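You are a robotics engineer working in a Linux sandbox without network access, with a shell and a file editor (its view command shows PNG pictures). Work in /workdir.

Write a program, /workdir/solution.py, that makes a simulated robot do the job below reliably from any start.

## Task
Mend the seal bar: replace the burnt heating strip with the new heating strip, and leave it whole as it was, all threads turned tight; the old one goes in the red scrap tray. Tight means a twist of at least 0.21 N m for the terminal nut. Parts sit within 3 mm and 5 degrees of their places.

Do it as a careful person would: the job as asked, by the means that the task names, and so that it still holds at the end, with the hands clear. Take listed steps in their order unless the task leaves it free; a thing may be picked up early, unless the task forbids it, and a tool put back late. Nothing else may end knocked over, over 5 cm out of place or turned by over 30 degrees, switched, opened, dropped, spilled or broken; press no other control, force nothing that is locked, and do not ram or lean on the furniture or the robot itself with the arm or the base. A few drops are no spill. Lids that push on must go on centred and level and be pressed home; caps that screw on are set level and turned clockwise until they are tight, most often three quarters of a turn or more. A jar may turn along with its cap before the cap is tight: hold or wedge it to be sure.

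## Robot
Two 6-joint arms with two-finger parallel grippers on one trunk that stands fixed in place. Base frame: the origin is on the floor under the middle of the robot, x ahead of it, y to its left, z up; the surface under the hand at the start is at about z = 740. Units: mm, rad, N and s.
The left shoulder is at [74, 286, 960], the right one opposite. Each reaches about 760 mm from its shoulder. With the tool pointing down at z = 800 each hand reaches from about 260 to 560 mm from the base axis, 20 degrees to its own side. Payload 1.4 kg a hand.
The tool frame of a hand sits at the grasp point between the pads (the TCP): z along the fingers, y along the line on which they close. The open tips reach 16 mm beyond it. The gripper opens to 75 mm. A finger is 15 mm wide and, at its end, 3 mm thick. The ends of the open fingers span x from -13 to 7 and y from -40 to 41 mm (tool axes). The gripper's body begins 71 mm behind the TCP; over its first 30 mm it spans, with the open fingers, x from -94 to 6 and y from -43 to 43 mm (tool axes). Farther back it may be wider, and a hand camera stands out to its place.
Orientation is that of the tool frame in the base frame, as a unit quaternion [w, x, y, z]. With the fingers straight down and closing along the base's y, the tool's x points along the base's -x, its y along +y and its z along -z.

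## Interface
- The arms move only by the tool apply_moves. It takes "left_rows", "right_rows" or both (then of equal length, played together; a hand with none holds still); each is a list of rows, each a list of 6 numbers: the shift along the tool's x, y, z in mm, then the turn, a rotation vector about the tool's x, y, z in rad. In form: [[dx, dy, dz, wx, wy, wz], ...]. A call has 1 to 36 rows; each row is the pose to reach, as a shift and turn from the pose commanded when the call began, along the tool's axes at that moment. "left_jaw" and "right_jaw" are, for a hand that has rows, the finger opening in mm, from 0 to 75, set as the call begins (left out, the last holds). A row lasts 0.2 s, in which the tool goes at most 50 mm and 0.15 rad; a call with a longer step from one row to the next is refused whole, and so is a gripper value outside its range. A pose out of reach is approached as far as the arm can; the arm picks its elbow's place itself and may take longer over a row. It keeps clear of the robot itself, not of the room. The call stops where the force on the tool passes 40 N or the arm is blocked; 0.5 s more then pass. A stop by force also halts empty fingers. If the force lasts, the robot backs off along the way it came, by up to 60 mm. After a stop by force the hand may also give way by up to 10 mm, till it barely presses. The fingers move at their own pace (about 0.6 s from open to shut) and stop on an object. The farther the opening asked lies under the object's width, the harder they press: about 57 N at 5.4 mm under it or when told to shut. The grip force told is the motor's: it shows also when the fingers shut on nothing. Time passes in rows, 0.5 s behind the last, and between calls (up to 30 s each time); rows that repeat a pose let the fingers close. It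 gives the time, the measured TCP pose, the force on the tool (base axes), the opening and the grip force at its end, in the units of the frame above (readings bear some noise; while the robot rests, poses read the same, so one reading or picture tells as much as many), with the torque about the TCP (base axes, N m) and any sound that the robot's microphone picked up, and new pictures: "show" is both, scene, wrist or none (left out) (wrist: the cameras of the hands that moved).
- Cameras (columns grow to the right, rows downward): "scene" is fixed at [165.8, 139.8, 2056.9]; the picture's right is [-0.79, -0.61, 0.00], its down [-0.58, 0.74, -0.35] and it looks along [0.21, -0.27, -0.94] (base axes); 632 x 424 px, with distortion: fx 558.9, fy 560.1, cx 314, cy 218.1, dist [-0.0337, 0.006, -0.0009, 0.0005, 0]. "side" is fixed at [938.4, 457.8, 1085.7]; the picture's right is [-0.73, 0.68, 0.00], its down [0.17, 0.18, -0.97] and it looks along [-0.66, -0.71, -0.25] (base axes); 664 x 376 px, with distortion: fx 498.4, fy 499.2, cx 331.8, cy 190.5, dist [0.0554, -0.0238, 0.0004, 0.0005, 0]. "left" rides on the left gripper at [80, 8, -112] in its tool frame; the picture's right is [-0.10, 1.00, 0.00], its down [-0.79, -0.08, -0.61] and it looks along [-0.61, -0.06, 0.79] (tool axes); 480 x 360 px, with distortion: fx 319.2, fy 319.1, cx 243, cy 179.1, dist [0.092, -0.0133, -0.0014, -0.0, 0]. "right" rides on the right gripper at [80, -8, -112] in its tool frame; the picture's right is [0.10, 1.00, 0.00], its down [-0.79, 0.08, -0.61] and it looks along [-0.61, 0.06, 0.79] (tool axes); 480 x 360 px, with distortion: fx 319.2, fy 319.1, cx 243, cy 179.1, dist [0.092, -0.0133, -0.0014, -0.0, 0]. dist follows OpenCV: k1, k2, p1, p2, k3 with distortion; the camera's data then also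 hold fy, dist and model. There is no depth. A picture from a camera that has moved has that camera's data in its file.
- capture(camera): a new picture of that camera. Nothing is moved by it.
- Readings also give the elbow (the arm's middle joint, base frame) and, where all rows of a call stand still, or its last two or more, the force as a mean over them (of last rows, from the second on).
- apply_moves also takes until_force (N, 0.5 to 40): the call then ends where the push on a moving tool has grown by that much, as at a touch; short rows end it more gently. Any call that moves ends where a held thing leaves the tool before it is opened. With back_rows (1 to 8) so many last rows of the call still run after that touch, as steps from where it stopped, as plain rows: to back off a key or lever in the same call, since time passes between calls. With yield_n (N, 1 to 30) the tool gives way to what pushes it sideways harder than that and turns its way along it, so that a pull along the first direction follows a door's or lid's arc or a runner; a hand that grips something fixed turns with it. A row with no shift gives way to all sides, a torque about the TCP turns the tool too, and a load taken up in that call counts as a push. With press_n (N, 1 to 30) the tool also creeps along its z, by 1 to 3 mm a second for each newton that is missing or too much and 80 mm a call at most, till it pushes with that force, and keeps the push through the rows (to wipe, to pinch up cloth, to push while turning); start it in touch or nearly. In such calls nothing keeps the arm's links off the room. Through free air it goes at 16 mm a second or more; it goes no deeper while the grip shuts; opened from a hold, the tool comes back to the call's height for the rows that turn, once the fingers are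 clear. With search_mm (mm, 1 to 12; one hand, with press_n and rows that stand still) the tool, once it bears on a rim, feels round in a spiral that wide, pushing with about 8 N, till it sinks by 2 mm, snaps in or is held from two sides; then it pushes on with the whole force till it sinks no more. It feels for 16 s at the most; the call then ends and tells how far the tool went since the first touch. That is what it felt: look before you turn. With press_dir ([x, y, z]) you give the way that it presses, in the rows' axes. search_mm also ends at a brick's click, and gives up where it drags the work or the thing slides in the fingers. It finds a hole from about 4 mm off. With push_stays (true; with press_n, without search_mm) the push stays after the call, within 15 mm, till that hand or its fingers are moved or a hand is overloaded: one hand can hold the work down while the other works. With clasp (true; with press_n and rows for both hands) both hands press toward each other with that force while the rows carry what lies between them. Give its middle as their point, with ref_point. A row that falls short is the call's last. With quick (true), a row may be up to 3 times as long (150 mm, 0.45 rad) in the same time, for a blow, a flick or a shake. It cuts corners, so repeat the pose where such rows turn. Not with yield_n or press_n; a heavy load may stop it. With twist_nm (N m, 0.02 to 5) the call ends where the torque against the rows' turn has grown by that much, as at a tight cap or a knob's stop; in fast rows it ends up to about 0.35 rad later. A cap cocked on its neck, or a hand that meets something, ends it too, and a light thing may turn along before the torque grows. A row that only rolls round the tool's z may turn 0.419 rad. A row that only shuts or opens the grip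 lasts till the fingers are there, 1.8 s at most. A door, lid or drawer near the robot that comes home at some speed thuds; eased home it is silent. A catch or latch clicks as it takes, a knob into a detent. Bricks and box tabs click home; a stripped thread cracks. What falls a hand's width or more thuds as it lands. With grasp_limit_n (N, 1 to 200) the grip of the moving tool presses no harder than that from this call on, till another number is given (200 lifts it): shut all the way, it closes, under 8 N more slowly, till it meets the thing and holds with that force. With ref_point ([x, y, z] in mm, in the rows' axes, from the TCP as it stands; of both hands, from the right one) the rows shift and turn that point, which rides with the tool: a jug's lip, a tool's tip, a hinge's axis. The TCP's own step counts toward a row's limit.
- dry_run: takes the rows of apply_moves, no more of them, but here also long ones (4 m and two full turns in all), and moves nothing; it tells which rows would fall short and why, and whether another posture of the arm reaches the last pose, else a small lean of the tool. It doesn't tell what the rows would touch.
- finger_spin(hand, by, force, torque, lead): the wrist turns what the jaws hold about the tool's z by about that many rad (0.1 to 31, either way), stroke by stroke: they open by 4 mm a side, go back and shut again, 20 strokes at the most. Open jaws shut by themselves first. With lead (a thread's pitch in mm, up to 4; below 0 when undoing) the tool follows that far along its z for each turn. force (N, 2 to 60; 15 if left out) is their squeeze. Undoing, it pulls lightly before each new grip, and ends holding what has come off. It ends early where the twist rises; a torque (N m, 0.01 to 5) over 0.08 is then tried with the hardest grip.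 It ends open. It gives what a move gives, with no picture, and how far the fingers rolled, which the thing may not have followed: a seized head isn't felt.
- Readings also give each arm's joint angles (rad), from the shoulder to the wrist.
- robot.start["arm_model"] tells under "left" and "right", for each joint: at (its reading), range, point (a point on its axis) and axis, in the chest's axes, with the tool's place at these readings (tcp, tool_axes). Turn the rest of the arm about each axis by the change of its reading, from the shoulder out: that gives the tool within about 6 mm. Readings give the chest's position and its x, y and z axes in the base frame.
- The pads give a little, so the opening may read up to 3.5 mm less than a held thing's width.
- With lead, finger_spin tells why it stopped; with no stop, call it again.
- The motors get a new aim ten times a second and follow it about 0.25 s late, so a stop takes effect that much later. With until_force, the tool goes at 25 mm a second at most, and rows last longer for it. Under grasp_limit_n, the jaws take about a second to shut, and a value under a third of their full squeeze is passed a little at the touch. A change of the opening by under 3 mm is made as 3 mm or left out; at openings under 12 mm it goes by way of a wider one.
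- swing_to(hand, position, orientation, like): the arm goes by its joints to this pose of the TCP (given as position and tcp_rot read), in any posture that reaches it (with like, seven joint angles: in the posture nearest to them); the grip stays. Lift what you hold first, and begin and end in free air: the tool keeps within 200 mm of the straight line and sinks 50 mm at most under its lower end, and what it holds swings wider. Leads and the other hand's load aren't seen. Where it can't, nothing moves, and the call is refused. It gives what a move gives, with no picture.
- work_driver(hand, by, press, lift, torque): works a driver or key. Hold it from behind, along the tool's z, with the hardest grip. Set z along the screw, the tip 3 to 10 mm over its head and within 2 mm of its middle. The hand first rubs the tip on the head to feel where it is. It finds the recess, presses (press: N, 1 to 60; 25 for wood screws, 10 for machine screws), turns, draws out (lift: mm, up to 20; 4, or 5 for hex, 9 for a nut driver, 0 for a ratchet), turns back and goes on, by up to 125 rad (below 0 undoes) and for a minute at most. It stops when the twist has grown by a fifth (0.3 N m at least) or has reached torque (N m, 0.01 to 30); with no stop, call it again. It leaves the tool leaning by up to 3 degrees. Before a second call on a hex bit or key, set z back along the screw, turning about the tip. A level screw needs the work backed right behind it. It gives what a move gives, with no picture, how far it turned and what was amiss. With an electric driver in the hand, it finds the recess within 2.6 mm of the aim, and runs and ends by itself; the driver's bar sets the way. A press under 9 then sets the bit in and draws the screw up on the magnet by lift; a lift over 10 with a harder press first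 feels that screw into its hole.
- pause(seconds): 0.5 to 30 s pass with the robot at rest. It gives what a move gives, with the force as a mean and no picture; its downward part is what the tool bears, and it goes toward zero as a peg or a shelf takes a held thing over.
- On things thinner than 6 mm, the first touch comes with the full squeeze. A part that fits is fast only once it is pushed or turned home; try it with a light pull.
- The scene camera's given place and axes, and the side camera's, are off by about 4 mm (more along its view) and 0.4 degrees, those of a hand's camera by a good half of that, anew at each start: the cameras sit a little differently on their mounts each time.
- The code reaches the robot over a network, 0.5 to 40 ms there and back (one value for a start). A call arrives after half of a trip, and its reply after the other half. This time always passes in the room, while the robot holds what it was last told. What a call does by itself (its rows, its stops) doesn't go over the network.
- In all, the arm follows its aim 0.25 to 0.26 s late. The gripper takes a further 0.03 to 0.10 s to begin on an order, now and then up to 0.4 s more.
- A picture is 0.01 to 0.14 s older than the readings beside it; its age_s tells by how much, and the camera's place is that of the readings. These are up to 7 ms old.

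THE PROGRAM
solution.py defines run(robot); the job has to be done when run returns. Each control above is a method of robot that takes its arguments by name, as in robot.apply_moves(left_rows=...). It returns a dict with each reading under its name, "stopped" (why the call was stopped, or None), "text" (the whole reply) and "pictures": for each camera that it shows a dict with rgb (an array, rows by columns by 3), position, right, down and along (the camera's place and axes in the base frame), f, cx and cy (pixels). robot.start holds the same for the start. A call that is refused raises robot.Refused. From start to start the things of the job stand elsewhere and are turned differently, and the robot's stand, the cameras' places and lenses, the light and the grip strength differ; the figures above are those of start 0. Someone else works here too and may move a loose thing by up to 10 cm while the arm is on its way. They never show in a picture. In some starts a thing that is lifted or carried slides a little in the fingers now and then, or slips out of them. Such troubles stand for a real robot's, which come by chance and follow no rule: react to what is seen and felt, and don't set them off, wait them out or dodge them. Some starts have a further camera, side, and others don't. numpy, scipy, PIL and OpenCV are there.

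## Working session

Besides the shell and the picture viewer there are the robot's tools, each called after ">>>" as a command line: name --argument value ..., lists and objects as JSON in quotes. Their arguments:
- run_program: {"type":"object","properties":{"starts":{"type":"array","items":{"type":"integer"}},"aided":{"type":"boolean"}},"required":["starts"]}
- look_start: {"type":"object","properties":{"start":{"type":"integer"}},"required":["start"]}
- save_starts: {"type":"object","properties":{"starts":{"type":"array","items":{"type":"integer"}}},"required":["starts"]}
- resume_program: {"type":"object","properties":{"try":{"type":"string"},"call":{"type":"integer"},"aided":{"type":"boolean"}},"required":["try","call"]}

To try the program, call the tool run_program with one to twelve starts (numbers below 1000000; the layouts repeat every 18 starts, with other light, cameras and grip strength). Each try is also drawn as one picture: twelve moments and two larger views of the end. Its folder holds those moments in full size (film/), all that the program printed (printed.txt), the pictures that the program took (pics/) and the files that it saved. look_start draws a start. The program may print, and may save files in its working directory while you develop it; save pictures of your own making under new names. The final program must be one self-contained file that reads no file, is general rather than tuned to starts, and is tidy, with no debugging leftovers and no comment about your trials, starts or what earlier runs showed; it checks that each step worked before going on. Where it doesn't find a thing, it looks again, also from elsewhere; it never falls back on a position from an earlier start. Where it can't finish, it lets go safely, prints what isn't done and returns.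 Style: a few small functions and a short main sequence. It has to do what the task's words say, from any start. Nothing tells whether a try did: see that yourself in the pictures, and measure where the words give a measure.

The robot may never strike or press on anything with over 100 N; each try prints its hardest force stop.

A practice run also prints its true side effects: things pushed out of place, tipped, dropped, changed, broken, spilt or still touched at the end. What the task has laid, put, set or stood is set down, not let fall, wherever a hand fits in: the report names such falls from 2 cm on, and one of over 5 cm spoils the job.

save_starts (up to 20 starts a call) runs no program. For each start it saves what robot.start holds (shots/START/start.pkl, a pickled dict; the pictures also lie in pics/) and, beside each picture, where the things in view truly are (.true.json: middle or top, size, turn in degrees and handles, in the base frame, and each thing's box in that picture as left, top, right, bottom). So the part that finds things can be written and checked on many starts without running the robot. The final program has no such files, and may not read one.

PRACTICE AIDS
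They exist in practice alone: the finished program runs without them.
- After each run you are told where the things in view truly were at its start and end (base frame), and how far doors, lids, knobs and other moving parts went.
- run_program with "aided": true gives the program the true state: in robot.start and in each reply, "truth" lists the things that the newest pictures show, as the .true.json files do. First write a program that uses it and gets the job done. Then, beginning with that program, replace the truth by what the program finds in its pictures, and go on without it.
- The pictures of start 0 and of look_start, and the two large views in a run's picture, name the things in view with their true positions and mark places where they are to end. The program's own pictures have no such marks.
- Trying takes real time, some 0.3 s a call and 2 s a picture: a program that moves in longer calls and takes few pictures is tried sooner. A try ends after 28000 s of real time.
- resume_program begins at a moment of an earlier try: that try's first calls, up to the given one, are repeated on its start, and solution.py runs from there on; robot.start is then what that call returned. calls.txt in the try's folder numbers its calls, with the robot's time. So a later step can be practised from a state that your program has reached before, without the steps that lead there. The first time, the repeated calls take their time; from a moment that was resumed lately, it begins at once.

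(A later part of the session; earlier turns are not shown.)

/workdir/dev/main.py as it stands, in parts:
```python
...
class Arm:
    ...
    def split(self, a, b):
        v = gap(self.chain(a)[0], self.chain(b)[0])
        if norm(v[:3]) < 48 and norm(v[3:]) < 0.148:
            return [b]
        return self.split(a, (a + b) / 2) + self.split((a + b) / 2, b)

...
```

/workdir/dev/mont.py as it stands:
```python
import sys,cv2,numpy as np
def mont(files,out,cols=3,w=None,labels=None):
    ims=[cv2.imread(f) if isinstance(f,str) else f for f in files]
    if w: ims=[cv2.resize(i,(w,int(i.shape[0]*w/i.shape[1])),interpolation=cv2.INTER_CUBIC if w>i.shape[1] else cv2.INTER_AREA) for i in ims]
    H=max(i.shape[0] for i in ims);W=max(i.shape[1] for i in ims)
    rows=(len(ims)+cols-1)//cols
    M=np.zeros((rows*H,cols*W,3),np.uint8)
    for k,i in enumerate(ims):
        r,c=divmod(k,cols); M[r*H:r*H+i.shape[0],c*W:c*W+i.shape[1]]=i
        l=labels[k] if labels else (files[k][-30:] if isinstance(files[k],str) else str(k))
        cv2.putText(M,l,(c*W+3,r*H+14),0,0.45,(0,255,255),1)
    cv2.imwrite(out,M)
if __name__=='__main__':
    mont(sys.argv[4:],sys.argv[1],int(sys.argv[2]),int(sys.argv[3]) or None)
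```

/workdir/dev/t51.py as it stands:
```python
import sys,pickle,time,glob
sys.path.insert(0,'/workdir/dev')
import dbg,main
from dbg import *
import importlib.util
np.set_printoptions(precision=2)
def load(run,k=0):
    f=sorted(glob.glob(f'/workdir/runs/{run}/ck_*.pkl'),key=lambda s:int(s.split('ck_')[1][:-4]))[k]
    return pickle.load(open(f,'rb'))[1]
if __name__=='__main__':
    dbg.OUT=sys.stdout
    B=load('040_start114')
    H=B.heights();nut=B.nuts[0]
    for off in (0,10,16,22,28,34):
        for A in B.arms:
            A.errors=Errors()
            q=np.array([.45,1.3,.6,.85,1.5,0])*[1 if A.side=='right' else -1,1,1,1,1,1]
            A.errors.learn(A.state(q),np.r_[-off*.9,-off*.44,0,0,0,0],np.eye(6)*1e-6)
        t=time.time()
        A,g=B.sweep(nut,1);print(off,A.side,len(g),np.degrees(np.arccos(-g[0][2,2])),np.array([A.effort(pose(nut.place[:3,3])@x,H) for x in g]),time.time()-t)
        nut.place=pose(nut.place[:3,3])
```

```bash
cd /workdir/dev && cat > t90.py <<'E'
"track of the cover and clamps along the bar: t90.py RUN from_call"
from t51 import *
d='/workdir/runs/'+sys.argv[1];log=pickle.load(open(d+'/log.pkl','rb'));prev=None
steps={int(l.split('n=')[1].split()[0]):l.split('n=')[0] for l in open(d+'/dbg.txt') if l.startswith('STEP')}
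for l in log:
    if l['n'] in steps and l['n']>=int(sys.argv[2]): print(steps[l['n']])
    ts=[t for t in (l['r'].get('truth',[]) if l['r'].get('pictures') else []) if t['name'] in ('seal bar','non-stick cover','end clamp')]
    o=' | '.join('%s %s %d'%(t['name'][-5:],[int(x) for x in t['centre']],t['yaw']) for t in ts)
    if o and o!=prev and l['n']>=int(sys.argv[2]): print(l['n'],o)
    prev=o or prev
print([(t['name'],t.get('size')) for t in log[0]['r']['truth'][:7]])
E
python t90.py 066_start3011 367; sed -n '/^STEP 12/,$p' ../runs/066_start3011/dbg.txt | grep -v "^    move" | cut -c1-220
```

```text
STEP 11 put a nut back 
367 cover [357, 115, 775] -90 | clamp [357, 267, 787] -90 | clamp [356, -35, 787] 90 | l bar [356, 115, 775] -90
378 cover [357, 115, 775] -90 | clamp [357, 267, 787] -90 | clamp [356, -35, 787] 90
380 cover [357, 115, 775] -90 | clamp [357, 267, 787] -90 | clamp [356, -35, 787] 90 | l bar [356, 115, 775] -90
394 cover [357, 115, 775] -90 | clamp [357, 267, 787] -90 | clamp [356, -35, 787] 90 | l bar [356, 116, 775] -90
STEP 12 tighten it 
448 cover [356, 118, 775] -90 | clamp [357, 267, 787] -92 | clamp [360, -37, 787] 56 | l bar [356, 116, 775] -90
462 cover [357, 118, 775] -90 | clamp [357, 267, 787] -92 | clamp [361, -37, 787] 56 | l bar [356, 116, 775] -90
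474 cover [356, 118, 775] -90 | clamp [357, 266, 787] -90 | clamp [356, -36, 787] 92 | l bar [356, 115, 775] -90
STEP 13 put a nut back 
497 cover [356, 118, 775] -90 | clamp [357, 266, 787] -90 | clamp [355, -36, 787] 92 | l bar [356, 115, 775] -90
517 cover [356, 118, 775] -90 | clamp [357, 266, 787] -90 | clamp [356, -36, 787] 92 | l bar [356, 115, 775] -90
STEP 14 tighten it 
569 cover [356, 118, 775] -90 | clamp [357, 266, 787] -90 | clamp [355, -36, 787] 92 | l bar [356, 115, 775] -90
[('new heating strip', [338.0, 22.0, 4.0]), ('non-stick cover', [288.0, 22.0, 16.0]), ('end clamp', [39.0, 26.0, 14.0]), ('end clamp', [39.0, 26.0, 14.0]), ('terminal nut', [28.0, 28.0, 16.0]), ('terminal nut', [28.0, 28.0, 16.0]), ('scrap', [374.0, 79.0])]
STEP 12 tighten it n=398 t=0
  look 400  | jig 0.76/0.84 arm(0.6 0.6 0.6|0.1 -0.1 0.0) | seal bar 0.88 0.5 0.6 0.0 -0.1° | terminal  0.78 -0.8 -0.3 0.4 0.0°
  look 402  | jig 0.83/0.85 arm(0.5 -1.4 -0.4|-0.1 0.1 -0.3) | seal bar 0.67 0.3 0.5 0.0 0.1° | terminal  0.76 0.0 0.2 -0.9 -0.0°
  look 404  | jig 0.66/0.67/0.78 arm(-0.2 0.2 -0.2|-0.0 0.0 0.0) | seal bar 0.70 2.2 0.3 0.0 -0.3° | terminal  0.73 -1.1 -0.1 0.7 -0.0°
  look 406  | jig 0.68/0.73/0.86 arm(-0.3 0.4 -0.1|0.0 0.0 0.1) | seal bar 0.69 1.2 0.2 0.0 -0.2° | terminal  0.70 0.1 0.4 -0.4 0.0°
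  face right lean 0 19
  !! 438 stopped in row 18 (right hand): the torque grew by the amount asked []
  look 448  | jig 0.73/0.78/0.77 arm(0.3 -0.1 -0.5|-0.0 0.3 -0.2) | seal bar 0.86 0.8 0.3 0.0 -0.2° | terminal  0.72 0.2 -0.3 0.3 0.0° | end clamp 0.55 0.2 -0.0 0.0 -0.2°
  MISHAP 448 the clamp has turned under the nut tighten<persist
  look 452  | jig 0.73/0.75/0.85 arm(0.0 -0.1 -0.1|-0.0 0.0 -0.0) | seal bar 0.75 0.7 0.2 0.0 -0.2° | terminal  0.76 0.1 -0.2 -1.4 0.0°
  look 454  | jig 0.82/0.81 arm(-0.1 0.3 0.2|0.1 0.1 0.0) | seal bar 0.67 0.2 0.4 0.0 -0.2° | terminal  0.74 0.5 -0.1 -0.9 0.0°
  look 456  | jig 0.82/0.87 arm(0.1 -0.4 -0.1|-0.1 0.1 -0.0) | seal bar 0.89 0.2 0.3 0.0 -0.2° | terminal  0.73 -0.2 0.2 -0.4 -0.0°
  look 458  | jig 0.82/0.85 arm(0.9 -1.2 0.4|0.0 0.0 -0.2) | seal bar 0.85 0.1 0.3 0.0 -0.1° | terminal  0.73 0.2 0.2 -0.4 -0.0°
  face right lean 0 19
  look 462  | jig 0.75/0.75/0.82 arm(0.3 -0.3 0.0|-0.0 -0.1 -0.0) | seal bar 0.77 0.5 0.4 0.0 -0.1° | terminal  0.76 -0.2 -0.2 -1.1 0.0°
  plan 0.2s cost 13.3 left lean 22 grip [ 6.4 -0.  16.1] to [353.6 -39.9 780. ] 90
  look 467  | jig 0.64/0.67/0.70 arm(1.5 1.5 0.5|0.1 -0.1 0.3) | seal bar 0.70 -1.0 -0.3 0.0 0.2° | end clamp 0.66 0.3 0.3 0.0 0.2°
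  look 469  | jig 0.57/0.62/0.63 arm(0.5 1.2 0.5|0.0 -0.0 0.0) | seal bar 0.68 -1.4 -0.6 0.0 0.2° | end clamp 0.70 -0.1 -0.2 0.0 0.1°
  look 474  | jig 0.73/0.72/0.74 arm(0.4 1.6 -0.8|0.2 -0.0 0.3) | seal bar 0.80 -0.4 -0.8 0.0 -0.1° | end clamp 0.87 -0.0 -0.2 0.0 0.0°
  look 479  | jig 0.75/0.73/0.83 arm(0.1 -0.3 0.2|0.0 0.0 -0.0) | seal bar 0.89 -0.2 0.3 0.0 -0.1° | terminal  0.73 0.1 -0.1 0.0 -0.0°
  look 481  | jig 0.83/0.83 arm(0.4 -0.1 0.1|0.0 -0.1 -0.0) | seal bar 0.68 -0.2 -0.2 0.0 -0.1° | terminal  0.76 0.2 0.2 -0.7 0.0°
  look 483  | jig 0.73/0.73/0.82 arm(-0.3 0.5 0.0|0.1 -0.0 0.0) | seal bar 0.73 1.3 -0.1 0.0 -0.3° | terminal  0.78 -0.9 -0.2 -0.6 0.0°
  look 485  | jig 0.67/0.71/0.83 arm(0.1 -0.0 -0.3|-0.0 0.1 -0.0) | seal bar 0.69 0.3 -0.2 -0.0 -0.1° | terminal  0.76 0.3 0.1 -1.2 -0.0°
  face right lean 0 19
  !! 489 stopped in row 6 (right hand): the torque grew by the amount asked []
  look 497  | jig 0.75/0.79/0.79 arm(-0.2 0.5 -0.3|0.0 0.0 0.0) | seal bar 0.52 -0.7 -0.1 0.0 0.0° | terminal  0.74 0.6 0.7 -2.2 -0.0° | end clamp 0.71 0.0 0.3 -0.0 0.0°
  truth [('new heati', [356.0, 115.0, 778.0], -90.0, 0), ('non-stick', [356.0, 118.0, 775.0], -90.0, 0), ('end clamp', [357.0, 266.0, 787.0], -90.0, 0), ('end clamp', [355.0, -36.0, 787.0], 92.0, 0), ('terminal ', [424.0
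STEP 13 put a nut back n=497 t=0
  plan 1.5s cost 0.5 left lean 0 grip [-1.2  0.  17.2] to [350.7 275.6 794. ] 0
  plan 0.6s cost 0.5 left lean 0 grip [-1.2  0.  17.2] to [350.7 275.6 794. ] 0
  look 502  | jig 0.73/0.73/0.70 arm(0.0 -0.2 0.0|-0.0 -0.0 -0.0) | terminal  0.70 -0.3 0.5 0.0 0.0°
  look 504  | jig 0.51/0.59/0.58 arm(0.0 0.2 0.2|0.0 -0.0 0.0) | seal bar 0.54 -0.1 -0.1 0.0 0.0° | terminal  0.62 -0.4 -0.6 0.0 -1.6°
  look 508  | jig 0.70/0.74/0.74 arm(0.1 0.3 0.3|0.0 -0.1 0.1) | seal bar 0.64 -0.1 0.3 0.0 0.0° | load 0.55/0.66(-0.8 -0.3 0.3|-0.1 0.2 0.0)
  look 510  | jig 0.72/0.78/0.84 arm(-0.5 0.7 -0.1|-0.0 0.1 0.1) | seal bar 0.86 0.4 0.3 -0.0 0.1° | load 0.63/0.76(0.5 0.2 0.0|0.1 -0.3 0.0) at [-157.6   -2.3   93.1]
  look 512  | jig 0.77/0.89 arm(0.4 -0.6 0.2|-0.1 -0.1 -0.1) | seal bar 0.88 0.1 0.5 0.0 -0.0° | load 0.69(0.4 0.1 0.0|0.1 -0.3 0.0) at [-157.6   -0.1   70.6]
    at [0.3 6.5 0. ] 
    at [ 1.9 -1.3  0.2] 
    at [-0.4  0.8 -5.4] 
  held 517  | load 0.71(0.3 0.1 0.1|0.0 -0.2 0.0)
    at [-0.1 -0.3  5.6] 
  look 518  | jig 0.72/0.71/0.88 arm(-0.2 0.6 -0.4|-0.0 0.0 0.2) | seal bar 0.91 0.2 0.4 0.0 -0.1° | load 0.71(0.3 0.1 0.1|0.1 -0.2 0.0) at [-158.5   -0.8   59.4]
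    at [-0.8  0.5  5.2] 
  look 521  | jig 0.72/0.75/0.85 arm(0.1 -0.6 0.0|-0.0 -0.0 -0.1) | seal bar 0.87 0.7 0.5 0.0 0.0° | terminal  0.77 0.1 0.1 -1.5 0.0°
  truth [('new heati', [356.0, 115.0, 778.0], -90.0, 0), ('non-stick', [356.0, 118.0, 775.0], -90.0, 0), ('end clamp', [357.0, 266.0, 787.0], -90.0, 0), ('end clamp', [356.0, -36.0, 787.0], 92.0, 0), ('terminal ', [357.0
STEP 14 tighten it n=521 t=0
  look 523  | jig 0.66/0.67/0.74 arm(0.0 -0.1 -0.0|-0.0 0.0 0.1) | seal bar 0.38 | terminal  0.72 -0.1 -0.4 -1.3 0.0°
  look 525  | jig 0.75/0.81/0.89 arm(0.3 -0.0 0.2|-0.0 -0.0 -0.0) | seal bar 0.92 0.3 0.6 0.0 -0.0° | terminal  0.77 0.2 0.2 0.7 0.0°
  look 527  | jig 0.71/0.69/0.88 arm(-0.1 -0.0 -0.1|0.0 0.0 -0.0) | seal bar 0.79 0.4 -0.3 0.0 -0.0° | terminal  0.69 -0.7 0.8 0.8 -0.0°
  look 529  | jig 0.61/0.68/0.84 arm(-0.1 0.3 0.1|0.0 0.0 0.1) | seal bar 0.72 0.5 -0.2 0.0 -0.0° | terminal  0.77 0.1 0.3 -0.3 -0.0°
  face left lean 0 19
  !! 561 stopped in row 16 (left hand): the torque grew by the amount asked []
  look 569  | jig 0.69/0.69/0.73 arm(0.3 0.1 0.2|-0.0 -0.1 0.1) | seal bar 0.71 0.2 0.4 0.0 -0.0° | terminal  0.63 -0.2 -0.4 -0.3 -0.0° | end clamp 0.49 0.1 -0.2 0.0 -0.1°
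  truth [('new heati', [356.0, 115.0, 778.0], -90.0, 0), ('non-stick', [356.0, 118.0, 775.0], -90.0, 0), ('end clamp', [357.0, 266.0, 787.0], -90.0, 0), ('end clamp', [355.0, -36.0, 787.0], 92.0, 0), ('terminal ', [357.0
DONE
```

```bash
cd /workdir/dev && grep -n "MISHAP\|^STEP" ../runs/066_start3007/dbg.txt | cut -c1-200; sed -n '/^STEP 10/,/^STEP 11/p' ../runs/066_start3007/dbg.txt | sed 's/| jig.*| seal bar [^|]*//' | cut -c1-170 | head -90
```

```text
1:STEP 0 find the parts n=0 t=0
7:STEP 1 take off a nut n=9 t=0
67:STEP 2 take off a nut n=79 t=0
123:STEP 3 take off a clamp n=146 t=0
137:STEP 4 take off a clamp n=163 t=0
149:STEP 5 take off the cover n=180 t=0
161:STEP 6 scrap the burnt strip n=197 t=0
175:STEP 7 fit the new strip n=217 t=0
198:STEP 8 put the cover back n=242 t=0
226:  MISHAP 270 the cover is not midway between the studs thread<transfer<deliver<refit<persist
251:  MISHAP 296 the cover is not midway between the studs thread<transfer<deliver<refit<persist
280:STEP 9 put a clamp back n=326 t=0
312:  MISHAP 357 the end clamp does not go down descend<thread<transfer<deliver<refit<persist
316:  MISHAP 363 stopped in row 8 (right hand): the force on the tool passed its limit at 44 N (the readings are from after the stop); the commanded pose is now the measured one move<put<free_hands<pe
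320:  MISHAP 369 stopped in row 8 (right hand): the force on the tool passed its limit at 43 N (the readings are from after the stop); the commanded pose is now the measured one move<put<free_hands<pe
324:  MISHAP 375 stopped in row 7 (right hand): the force on the tool passed its limit at 45 N (the readings are from after the stop); the commanded pose is now the measured one move<put<free_hands<pe
328:  MISHAP 381 stopped in row 7 (right hand): the force on the tool passed its limit at 43 N (the readings are from after the stop); the commanded pose is now the measured one move<put<free_hands<pe
332:  MISHAP 387 stopped in row 7 (right hand): the force on the tool passed its limit at 42 N (the readings are from after the stop); the commanded pose is now the measured one move<put<free_hands<pe
364:STEP 10 put a clamp back n=427 t=0
384:STEP 11 put a nut back n=449 t=0
406:STEP 12 tighten it n=474 t=0
447:STEP 13 put a nut back n=522 t=0
467:STEP 14 tighten it n=545 t=0
STEP 10 put a clamp back n=427 t=0
  plan 0.2s cost 0.5 right lean 0 grip [ 0.8  0.  16.7] to [ 328.6 -180.3  780. ] 45
  plan 0.2s cost 0.5 right lean 0 grip [ 0.8  0.  16.7] to [ 328.6 -180.3  780. ] 45
  look 430  | end clamp 0.66 0.7 0.2 0.0 0.2°
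  look 432  | end clamp 0.76 -0.4 0.6 0.0 -0.4°
    move 433 r (3.3 1.7 0.3|-0.0 -0.3 -0.2) F [-1.3 -0.7  3.4] M -0.01 jaw 42.3
    move 434 r  F [-0.3  0.1  1.3] M 0.04 jaw 25.3
    move 435 r (1.7 1.7 0.1|0.3 -0.2 0.1) F [-0.6  0.2 -2.5] M -0.02 jaw 25.3
  look 436  | load 0.68(0.3 -0.1 0.6|-0.0 0.2 -0.0)
  look 438  | load 0.57/0.74(-0.2 -0.0 1.8|-0.1 1.9 -0.0) at [-153.    -1.2   96.6]
  look 440  | load 0.56/0.69(0.3 -0.1 0.6|-0.0 0.2 -0.0) at [-157.2   -1.1   72.5]
    at [ 3.8  5.1 -1.1] 
    at [ 3.2 -2.3  0.2] 
    at [ 1.7  0.6 -5.7] 
    at [ 1.9 -0.6 -4.7] 
    move 445 r (3.4 2.1 3.7|0.6 -0.2 -0.2) F [ 0.5 -0.3  3.5] M -0.05 jaw 25.3
  held 446  | load 0.60/0.77(-0.1 -0.0 1.5|-0.1 2.1 -0.0)
    at [ 2.  -0.2 -0.7] 
  look 449  | end clamp 0.79 0.2 0.3 0.0 0.1°
  truth [('new heati', [439.0, -65.0, 778.0], -135.0, 0), ('non-stick', [439.0, -65.0, 775.0], -135.0, 0), ('end clamp', [546.0, 42.0, 787.0], -135.0, 0), ('end clamp', [
STEP 11 put a nut back n=449 t=0
```

```bash
cd /workdir/dev && sed -n '198,345p' ../runs/066_start3007/dbg.txt | sed 's/| jig.*| seal bar [^|]*//' | grep -v "^  plan" | cut -c1-140; python t90.py 066_start3007 262 | head -24
```

```text
STEP 8 put the cover back n=242 t=0
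  look 244  | cover 0.77 0.4 0.2 0.0 0.1°
  look 246  | cover 0.71 -0.2 0.0 0.0 -0.1°
    move 247 r (0.6 0.1 -0.3|-0.0 0.1 0.2) F [ 0.8 -0.8  1.3] M -0.03 jaw 38.1
    move 248 r  F [1.8 0.1 3.5] M -0.07 jaw 21.1
    move 249 r (-2.3 -0.6 -1.4|0.1 0.3 -0.0) F [-2.6 -0.1 -2.7] M -0.02 jaw 21.1
  look 250  | load 0.68(0.8 -0.0 0.2|-0.0 -0.0 0.4)
  look 252  | load 0.66(0.6 0.0 0.1|-0.0 -0.0 0.3) at [-147.6    2.4   93.7] far [140.3   5.4  99.8]
  look 254  | load 0.64/0.65(0.7 -0.0 0.1|-0.1 -0.0 0.4) at [-146.5   -0.3   56. ] far [141.4  -1.8  62.1]
    at [-0.3  6.2 -2.1] [143.6   4.6   7.4]
    at [-1.6 -0.3 -8.5] [142.2  -1.6   3.8]
    move 257 r (0.2 -0.9 0.2|-0.0 -0.0 -0.1) F [-2.  -1.9  0.4] M -0.02 jaw 21.1
    move 258 r (2.3 1.7 2.0|0.1 -0.1 0.1) F [3.8 1.8 5.3] M -0.07 jaw 21.1
  held 259  | load 0.61/0.60(1.2 -0.0 0.3|-0.0 -0.1 0.3)
    at [ 3.1 -0.5  0.3] [147.1   0.1   1.6]
  look 260  | cover 0.59 2.5 1.0 0.0 -0.1°
    at [ 2.5 -0.9  0. ] [146.5  -1.2   0. ]
  look 262  | cover 0.60 0.0 -0.1 -0.0 0.1°
    at [ 2.5 -0.8  0. ] [146.5  -0.8   0. ]
  look 264  | cover 0.61 -0.1 -0.1 -0.0 -0.0°
    at [ 2.3 -0.3  0. ] [146.3  -0.2   0. ]
  look 266  | cover 0.58 -0.2 0.3 0.0 0.0°
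    at [ 2.1 -0.2  0. ] [146.1   0.1   0. ]
  look 270  | cover 0.88 0.4 0.2 0.0 -0.2°
    at [2.4 0.2 0. ] [146.4  -0.7   0. ]
  MISHAP 270 the cover is not midway between the studs thread<transfer<deliver<refit<persist
    move 271 r  F [ 0.5  0.2 -1.8] M -0.01 jaw 52.0
  look 274  | cover 0.90 0.2 0.2 0.0 0.1°
  look 276  | cover 0.88 -0.4 0.8 0.0 0.2°
    move 277 r (-1.0 -0.2 -0.4|-0.1 0.4 -0.0) F [-0.8 -1.1  1.8] M -0.01 jaw 32.0
    move 278 r  F [ 0.4 -0.4  1.8] M 0.01 jaw 21.1
    move 279 r (0.0 -2.0 -1.6|-0.4 0.0 0.2) F [-0.3  0.2 -2.2] M -0.04 jaw 21.1
  look 280  | load 0.70(0.2 0.0 0.3|-0.0 0.2 0.2) at [-142.7   -1.6   88.1] far [145.3  -4.   85.5]
  look 282  | load 0.69(0.3 0.1 0.2|-0.1 0.1 0.3) at [-144.9    1.1   94.5] far [143.    1.2 100.5]
  look 284  | load 0.72(0.3 0.0 0.3|-0.0 0.2 0.2) at [-147.     0.1   53.9] far [141.   -0.3  58.9]
    at [-0.8  4.8 -1.5] [143.    2.2   7.9]
    at [-0.  -0.3  0.1] [143.8  -1.2  10.5]
    at [-1.6  0.2 -7.9] [142.3  -0.3   2.5]
    move 288 r (2.7 1.3 0.6|0.1 -0.2 0.2) F [ 1.4  0.6 -0.5] M 0.00 jaw 21.1
    move 289 r (2.0 1.9 2.1|0.2 -0.1 -0.2) F [0.9 1.  6. ] M -0.03 jaw 21.1
  held 290  | load 0.76(0.7 -0.0 0.4|-0.0 0.2 0.1)
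    at [2.6 0.5 0.3] [146.6  -0.    1.6]
  look 291  | cover 0.76 0.7 1.8 0.0 0.2°
    at [1.8 0.3 0. ] [145.8   1.4   0. ]
  look 293  | cover 0.80 0.4 -0.6 0.0 -0.3°
    at [ 1.5 -0.3  0. ] [145.5  -0.7   0. ]
  look 296  | cover 0.87 1.2 0.7 0.0 -0.1°
    at [ 2.9 -0.4  0. ] [146.9  -1.2   0. ]
  MISHAP 296 the cover is not midway between the studs thread<transfer<deliver<refit<persist
    move 297 r  F [ 0.2  0.  -0.6] M 0.00 jaw 52.0
  fingers 0.90 (-0.0 0.0 0.1|-0.0 -0.0 0.0)
  look 300  
  look 302  | cover 0.83 -0.1 0.1 0.0 0.1°
  look 304  | cover 0.87 -0.8 -0.6 0.0 0.1°
    move 305 r (1.0 0.1 0.7|0.1 -0.1 -0.0) F [0.1 0.9 1.8] M 0.00 jaw 32.0
    move 306 r  F [ 0.5 -0.3  5.2] M 0.04 jaw 20.9
    move 307 r (-1.0 -1.1 -1.7|-0.4 0.4 0.2) F [-0.1 -0.5 -2.1] M -0.07 jaw 20.9
  look 308  | load 0.73(-1.0 -0.2 0.0|0.0 0.2 0.5) at [-143.2   -0.8   88.5] far [144.7  -3.9  84.4]
  look 310  | load 0.63/0.67(-0.9 -0.2 0.0|-0.0 0.1 0.5) at [-145.4   -1.2   94.9] far [142.5  -0.8 103.5]
  look 312  | load 0.66(-1.0 -0.2 -0.0|0.0 0.2 0.5) at [-146.2   -0.7   55.1] far [141.7  -0.4  60.8]
    at [ 3.1  5.6 -1.8] [146.7   5.1  13. ]
    at [ 6.  -0.9 -3.4] [149.4  -0.3  14.7]
    move 315 r (2.0 2.1 0.4|0.2 -0.6 -0.3) F [-1.2 -1.7  0.5] M -0.03 jaw 20.9
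    move 316 r (3.1 1.1 3.3|0.2 -0.3 -0.6) F [1.6 1.7 6. ] M -0.07 jaw 20.9
  held 317  | load 0.69(0.1 -0.1 0.3|0.1 -0.0 0.5)
    at [ 2.8 -1.2  1.1] [146.8  -4.2   4.3]
  look 318  | cover 0.65 3.0 2.1 0.0 -0.3°
    at [3.6 0.  0. ] [147.6  -1.3   0. ]
  look 320  | cover 0.71 0.1 0.2 0.0 0.1°
    at [ 1.  -0.2  0. ] [145.   -1.3   0. ]
  look 323  | cover 0.88 -0.6 -0.6 0.0 0.1°
    at [ 0.2 -0.4  0. ] [144.2  -1.1   0. ]
  look 326  
  far end 0.87 [-0.7  1.4 -0.9]
  truth [('new heati', [439.0, -65.0, 778.0], -135.0, 0), ('non-stick', [439.0, -65.0, 775.0], -135.0, 0), ('end clamp', [333.0, -419.0, 747
STEP 9 put a clamp back n=326 t=0
  look 328  | end clamp 0.89 0.4 -1.2 0.0 0.1°
  look 330  | end clamp 0.65 -0.3 3.2 0.0 0.3°
    move 331 r (0.5 0.1 0.4|-0.0 0.5 0.2) F [-0.6 -0.2  4.8] M 0.10 jaw 41.8
    move 332 r  F [-1.2  0.5  4.5] M 0.01 jaw 25.5
    move 333 r (1.7 0.3 0.6|-0.0 -0.6 0.2) F [-0.6 -0.6 -1.8] M 0.00 jaw 25.5
  look 334  | load 0.74(-0.4 0.0 0.1|0.1 0.0 -0.1)
    move 335 r (0.6 -3.0 -0.8|-0.2 0.1 -0.3) F [-5.2 -3.5  1.4] M -0.01 jaw 25.3
  look 336  | load 0.51/0.75/0.27/0.35/0.15/0.72(4.6 0.0 6.9|0.1 12.0 -0.2) at [156.5  -3.8  86.6]
  look 338  | load 0.71(-0.1 0.1 -0.1|0.0 0.0 0.0) at [154.9  -1.2  65.5]
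    at [-0.1 -7.  -7.6] 
    at [-0.1  0.3 -9. ] 
    at [-1.2  0.2 -3.1] 
    at [-1.4  0.5 -2.9] 
    at [-1.6 -1.5 -2.7] 
    at [-1.2  2.1 -2.6] 
    at [-1.7 -1.1 -2.6] 
    at [-1.4 -0.8 -2.5] 
    at [-1.3  1.1 -2.7] 
    at [-1.8 -1.7 -2.8] 
    at [-1.   1.4 -2.4] 
    at [-1.7 -0.1 -3. ] 
    at [-1.8 -1.7 -2.5] 
    at [-1.2  2.3 -2.7] 
    at [-1.8 -1.4 -3. ] 
    at [-1.6 -0.3 -2.2] 
    at [-2.   1.8 -4.4] 
    move 356 r (-1.8 -1.0 12.5|-0.1 0.4 0.2) F [-13.   -9.7  10.6] M 0.01 jaw 25.3
  held 357  | load 0.46/0.50/0.13/0.50/0.04/0.04(-2.4 0.1 -0.5|0.0 0.2 -0.0)
    at [-3.4  1.9 11. ] 
  MISHAP 357 the end clamp does not go down descend<thread<transfer<deliver<refit<persist
    move 359 r (1.2 1.7 -2.6|0.2 0.6 0.1) F [-1.3  0.   2. ] M 0.04 jaw 25.3
  look 361  | load 0.36/0.84/0.10/0.84/0.07/0.02(-2.4 -0.2 -6.1|0.0 3.7 -0.1)
  !! 363 stopped in row 8 (right hand): the force on the tool passed its limit at 44 N (the readings are from after the stop) []
  MISHAP 363 stopped in row 8 (right hand): the force on the tool passed its limit at 44 N (the readings are from after the stop); the comma
    move 363 r (8.2 8.2 9.2|1.7 2.5 5.5) F [ 0.  -0.5 -0.3] M 0.07 jaw 25.3
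  look 367  | load 0.83(0.0 -0.1 -0.1|-0.0 0.0 0.0)
  !! 369 stopped in row 8 (right hand): the force on the tool passed its limit at 43 N (the readings are from after the stop) []
  MISHAP 369 stopped in row 8 (right hand): the force on the tool passed its limit at 43 N (the readings are from after the stop); the comma
    move 369 r (11.9 4.1 12.2|1.2 0.9 4.1) F [0.6 0.1 3.1] M 0.18 jaw 25.3
  look 373  | load 0.84(0.0 -0.1 -0.0|0.0 -0.0 -0.0)
  !! 375 stopped in row 7 (right hand): the force on the tool passed its limit at 45 N (the readings are from after the stop) []
  MISHAP 375 stopped in row 7 (right hand): the force on the tool passed its limit at 45 N (the readings are from after the stop); the comma
    move 375 r (9.1 5.2 12.3|0.5 2.3 4.8) F [-0.5  0.5  0.9] M 0.07 jaw 25.3
  look 379  | load 0.84(0.0 -0.1 -0.1|-0.0 0.0 -0.0)
  !! 381 stopped in row 7 (right hand): the force on the tool passed its limit at 43 N (the readings are from after the stop) []
  MISHAP 381 stopped in row 7 (right hand): the force on the tool passed its limit at 43 N (the readings are from after the stop); the comma
    move 381 r (10.7 7.9 9.7|1.8 2.0 5.6) F [ 0.2 -0.8  1.2] M 0.06 jaw 25.3
  look 385  | load 0.84(0.0 -0.1 -0.1|-0.0 -0.0 -0.0)
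  !! 387 stopped in row 7 (right hand): the force on the tool passed its limit at 42 N (the readings are from after the stop) []
  MISHAP 387 stopped in row 7 (right hand): the force on the tool passed its limit at 42 N (the readings are from after the stop); the comma
    move 387 r (11.3 7.2 11.3|1.2 1.6 5.3) F [-0.3  0.3  1.2] M 0.05 jaw 25.3
  look 391  | load 0.84(0.0 -0.1 -0.1|0.0 -0.0 -0.0)
    move 393 r (10.8 5.0 11.8|1.1 0.7 3.7) F [-7.3 -0.8 36.5] M 0.72 jaw 25.3
  look 396  | end clamp 0.73 12.8 -2.7 0.0 10.1°
  changes 399 end clamp 0.87 [ 357. -433.] 128 | 0.56 [ 339. -409.] -58 | 0.43 [ 327. -439.] 28 | 0.43 [ 372. -406.] -130
  look 402 
  pin 402  | end clamp 0.79 1.9 0.2 -0.0 -0.1° [ 352.4 -436.5  740. ] yaw 124 z-axis [  0   0 100]   {U80 L35 R36 D65 E31} [('end clamp', [3
  look 404  
  pin 404  | end clamp 0.81 0.3 0.3 0.0 0.3° [ 355.9 -434.3  740. ] yaw 124 z-axis [  0   0 100]   {U81 L44 R47 D68 E31} [('end clamp', [349
  look 406  | end clamp 0.88 -4.5 -3.7 0.0 -0.1°
  look 408  | end clamp 0.75 -0.6 0.5 0.0 0.2°
264 cover [440, -63, 776] -135 | clamp [333, -419, 747] 113 | clamp [272, -240, 747] 67 | l bar [439, -65, 775] -135
266 cover [440, -64, 776] -135 | clamp [333, -419, 747] 113 | clamp [272, -240, 747] 67 | l bar [439, -65, 775] -135
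270 cover [440, -63, 775] -135 | clamp [333, -419, 747] 113 | clamp [272, -240, 747] 67 | l bar [439, -65, 775] -135
280 cover [440, -67, 835] -135 | clamp [333, -419, 747] 113 | clamp [272, -240, 747] 67 | l bar [439, -65, 775] -135
282 cover [436, -66, 845] -135 | clamp [333, -419, 747] 113 | clamp [272, -240, 747] 67 | l bar [439, -65, 775] -135
284 cover [436, -68, 805] -135 | clamp [333, -419, 747] 113 | clamp [272, -240, 747] 67 | l bar [439, -65, 775] -135
290 cover [440, -64, 775] -135 | clamp [333, -419, 747] 113 | clamp [272, -240, 747] 67 | l bar [439, -65, 775] -135
293 cover [440, -65, 776] -135 | clamp [333, -419, 747] 113 | clamp [272, -240, 747] 67 | l bar [439, -65, 775] -135
296 cover [440, -65, 775] -135 | clamp [333, -419, 747] 113 | clamp [272, -240, 747] 67 | l bar [439, -65, 775] -135
308 cover [438, -67, 829] -135 | clamp [333, -419, 747] 113 | clamp [272, -240, 747] 67 | l bar [439, -65, 775] -135
310 cover [436, -68, 841] -134 | clamp [333, -419, 747] 113 | clamp [272, -240, 747] 67 | l bar [439, -65, 775] -135
312 cover [435, -68, 800] -134 | clamp [333, -419, 747] 113 | clamp [272, -240, 747] 67 | l bar [439, -65, 775] -135
317 cover [440, -63, 776] -135 | clamp [333, -419, 747] 113 | clamp [272, -240, 747] 67 | l bar [439, -65, 775] -135
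320 cover [439, -65, 776] -135 | clamp [333, -419, 747] 113 | clamp [272, -240, 747] 67 | l bar [439, -65, 775] -135
323 cover [439, -65, 775] -135 | clamp [333, -419, 747] 113 | clamp [272, -240, 747] 67 | l bar [439, -65, 775] -135
STEP 9 put a clamp back 
334 cover [439, -65, 775] -135 | clamp [334, -420, 837] 113 | clamp [272, -240, 747] 67 | l bar [439, -65, 775] -135
336 cover [439, -65, 775] -135 | clamp [546, 37, 839] -135 | clamp [272, -240, 747] 67 | l bar [439, -65, 775] -135
338 cover [439, -65, 775] -135 | clamp [543, 37, 818] -135 | clamp [272, -240, 747] 67 | l bar [439, -65, 775] -135
357 cover [439, -65, 775] -135 | clamp [547, 42, 801] -134 | clamp [272, -240, 747] 67 | l bar [440, -64, 775] -135
361 cover [439, -65, 775] -135 | clamp [332, -419, 781] 113 | clamp [272, -240, 747] 67 | l bar [439, -64, 775] -135
367 cover [439, -65, 775] -135 | clamp [335, -426, 777] 112 | clamp [272, -240, 747] 67 | l bar [439, -64, 775] -135
373 cover [439, -65, 775] -135 | clamp [335, -423, 778] 113 | clamp [272, -240, 747] 67 | l bar [439, -64, 775] -135
379 cover [439, -65, 775] -135 | clamp [337, -425, 777] 113 | clamp [272, -240, 747] 67 | l bar [439, -64, 775] -135
```

```bash
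cd /workdir/dev && python mont.py ../view/m.jpg 3 620 ../runs/066_start3007/ov_{334,336,338,357,361,367}.jpg; python - <<'E'
import pickle,numpy as np
log=pickle.load(open('/workdir/runs/066_start3007/log.pkl','rb'))
for l in log:
    if l['n'] in (334,336,338,357,361,367,396):
        print(l['n'],[(t['centre'],t['yaw'],t['tilt']) for t in l['r']['truth'] if t['name']=='end clamp'][0],np.round(l['r'].get('right_position',0),1))
    if l['n'] in (335,362,363): print(l['n'],np.round(l['kw']['right_rows'],2).tolist()[-3:],l['r']['text'][:300])
E
```

```text
334 ([334.0, -420.0, 837.0], 113.0, 1) 0
335 [[210.56, 328.35, -235.11, -1.3, 0.05, -1.44], [216.28, 359.85, -236.6, -1.35, 0.01, -1.4], [221.99, 391.31, -238.11, -1.39, -0.04, -1.36]] t: 756.3
left_position: [254.2, 302.1, 1012.1]
left_tcp_rot: [0.01, 0.005, 1.0, 0.001]
left_ft_force: [0.0, -1.6, -0.2]
left_moment: [0.0, 0.0, 0.03]
left_opening: 44.4
left_grasp_force: 0.1
left_joint angles: [-0.007, -0.141, 0.0, 1.826, 1.436, 1.573, -0.017]
left_elbow: [42.8, 300.0, 1220.9]
right
336 ([546.0, 37.0, 839.0], -135.0, 2) 0
338 ([543.0, 37.0, 818.0], -135.0, 13) 0
357 ([547.0, 42.0, 801.0], -134.0, 10) 0
361 ([332.0, -419.0, 781.0], 113.0, 10) 0
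362 [[7.15, 2.95, 4.29, -0.01, -0.03, -0.01], [13.64, 3.27, 10.86, -0.01, -0.06, -0.0], [13.64, 3.27, 10.86, -0.01, -0.06, -0.0]] t: 801.8
left_position: [254.2, 302.1, 1012.1]
left_tcp_rot: [0.01, 0.005, 1.0, 0.001]
left_ft_force: [-0.2, -0.9, 0.4]
left_moment: [-0.01, 0.0, -0.01]
left_opening: 44.4
left_grasp_force: 0.0
left_joint angles: [-0.007, -0.141, 0.0, 1.826, 1.436, 1.573, -0.017]
left_elbow: [42.8, 300.0, 1220.9]
ri
363 [[8.43, 3.29, 10.68, 0.01, -0.01, 0.03], [10.95, 3.44, 12.01, 0.01, -0.01, 0.03], [13.46, 3.59, 13.34, 0.01, -0.01, 0.03]] t: 804.0
left_position: [254.5, 301.9, 1012.1]
left_tcp_rot: [0.01, 0.006, 1.0, 0.001]
left_ft_force: [-0.5, 0.4, -1.2]
left_moment: [0.02, 0.0, 0.02]
left_opening: 44.4
left_grasp_force: 0.1
left_joint angles: [-0.005, -0.141, 0.0, 1.826, 1.436, 1.573, -0.017]
left_elbow: [42.8, 300.0, 1220.9]
righ
367 ([335.0, -426.0, 777.0], 112.0, 14) 0
396 ([349.0, -426.0, 747.0], 124.0, 0) 0
```

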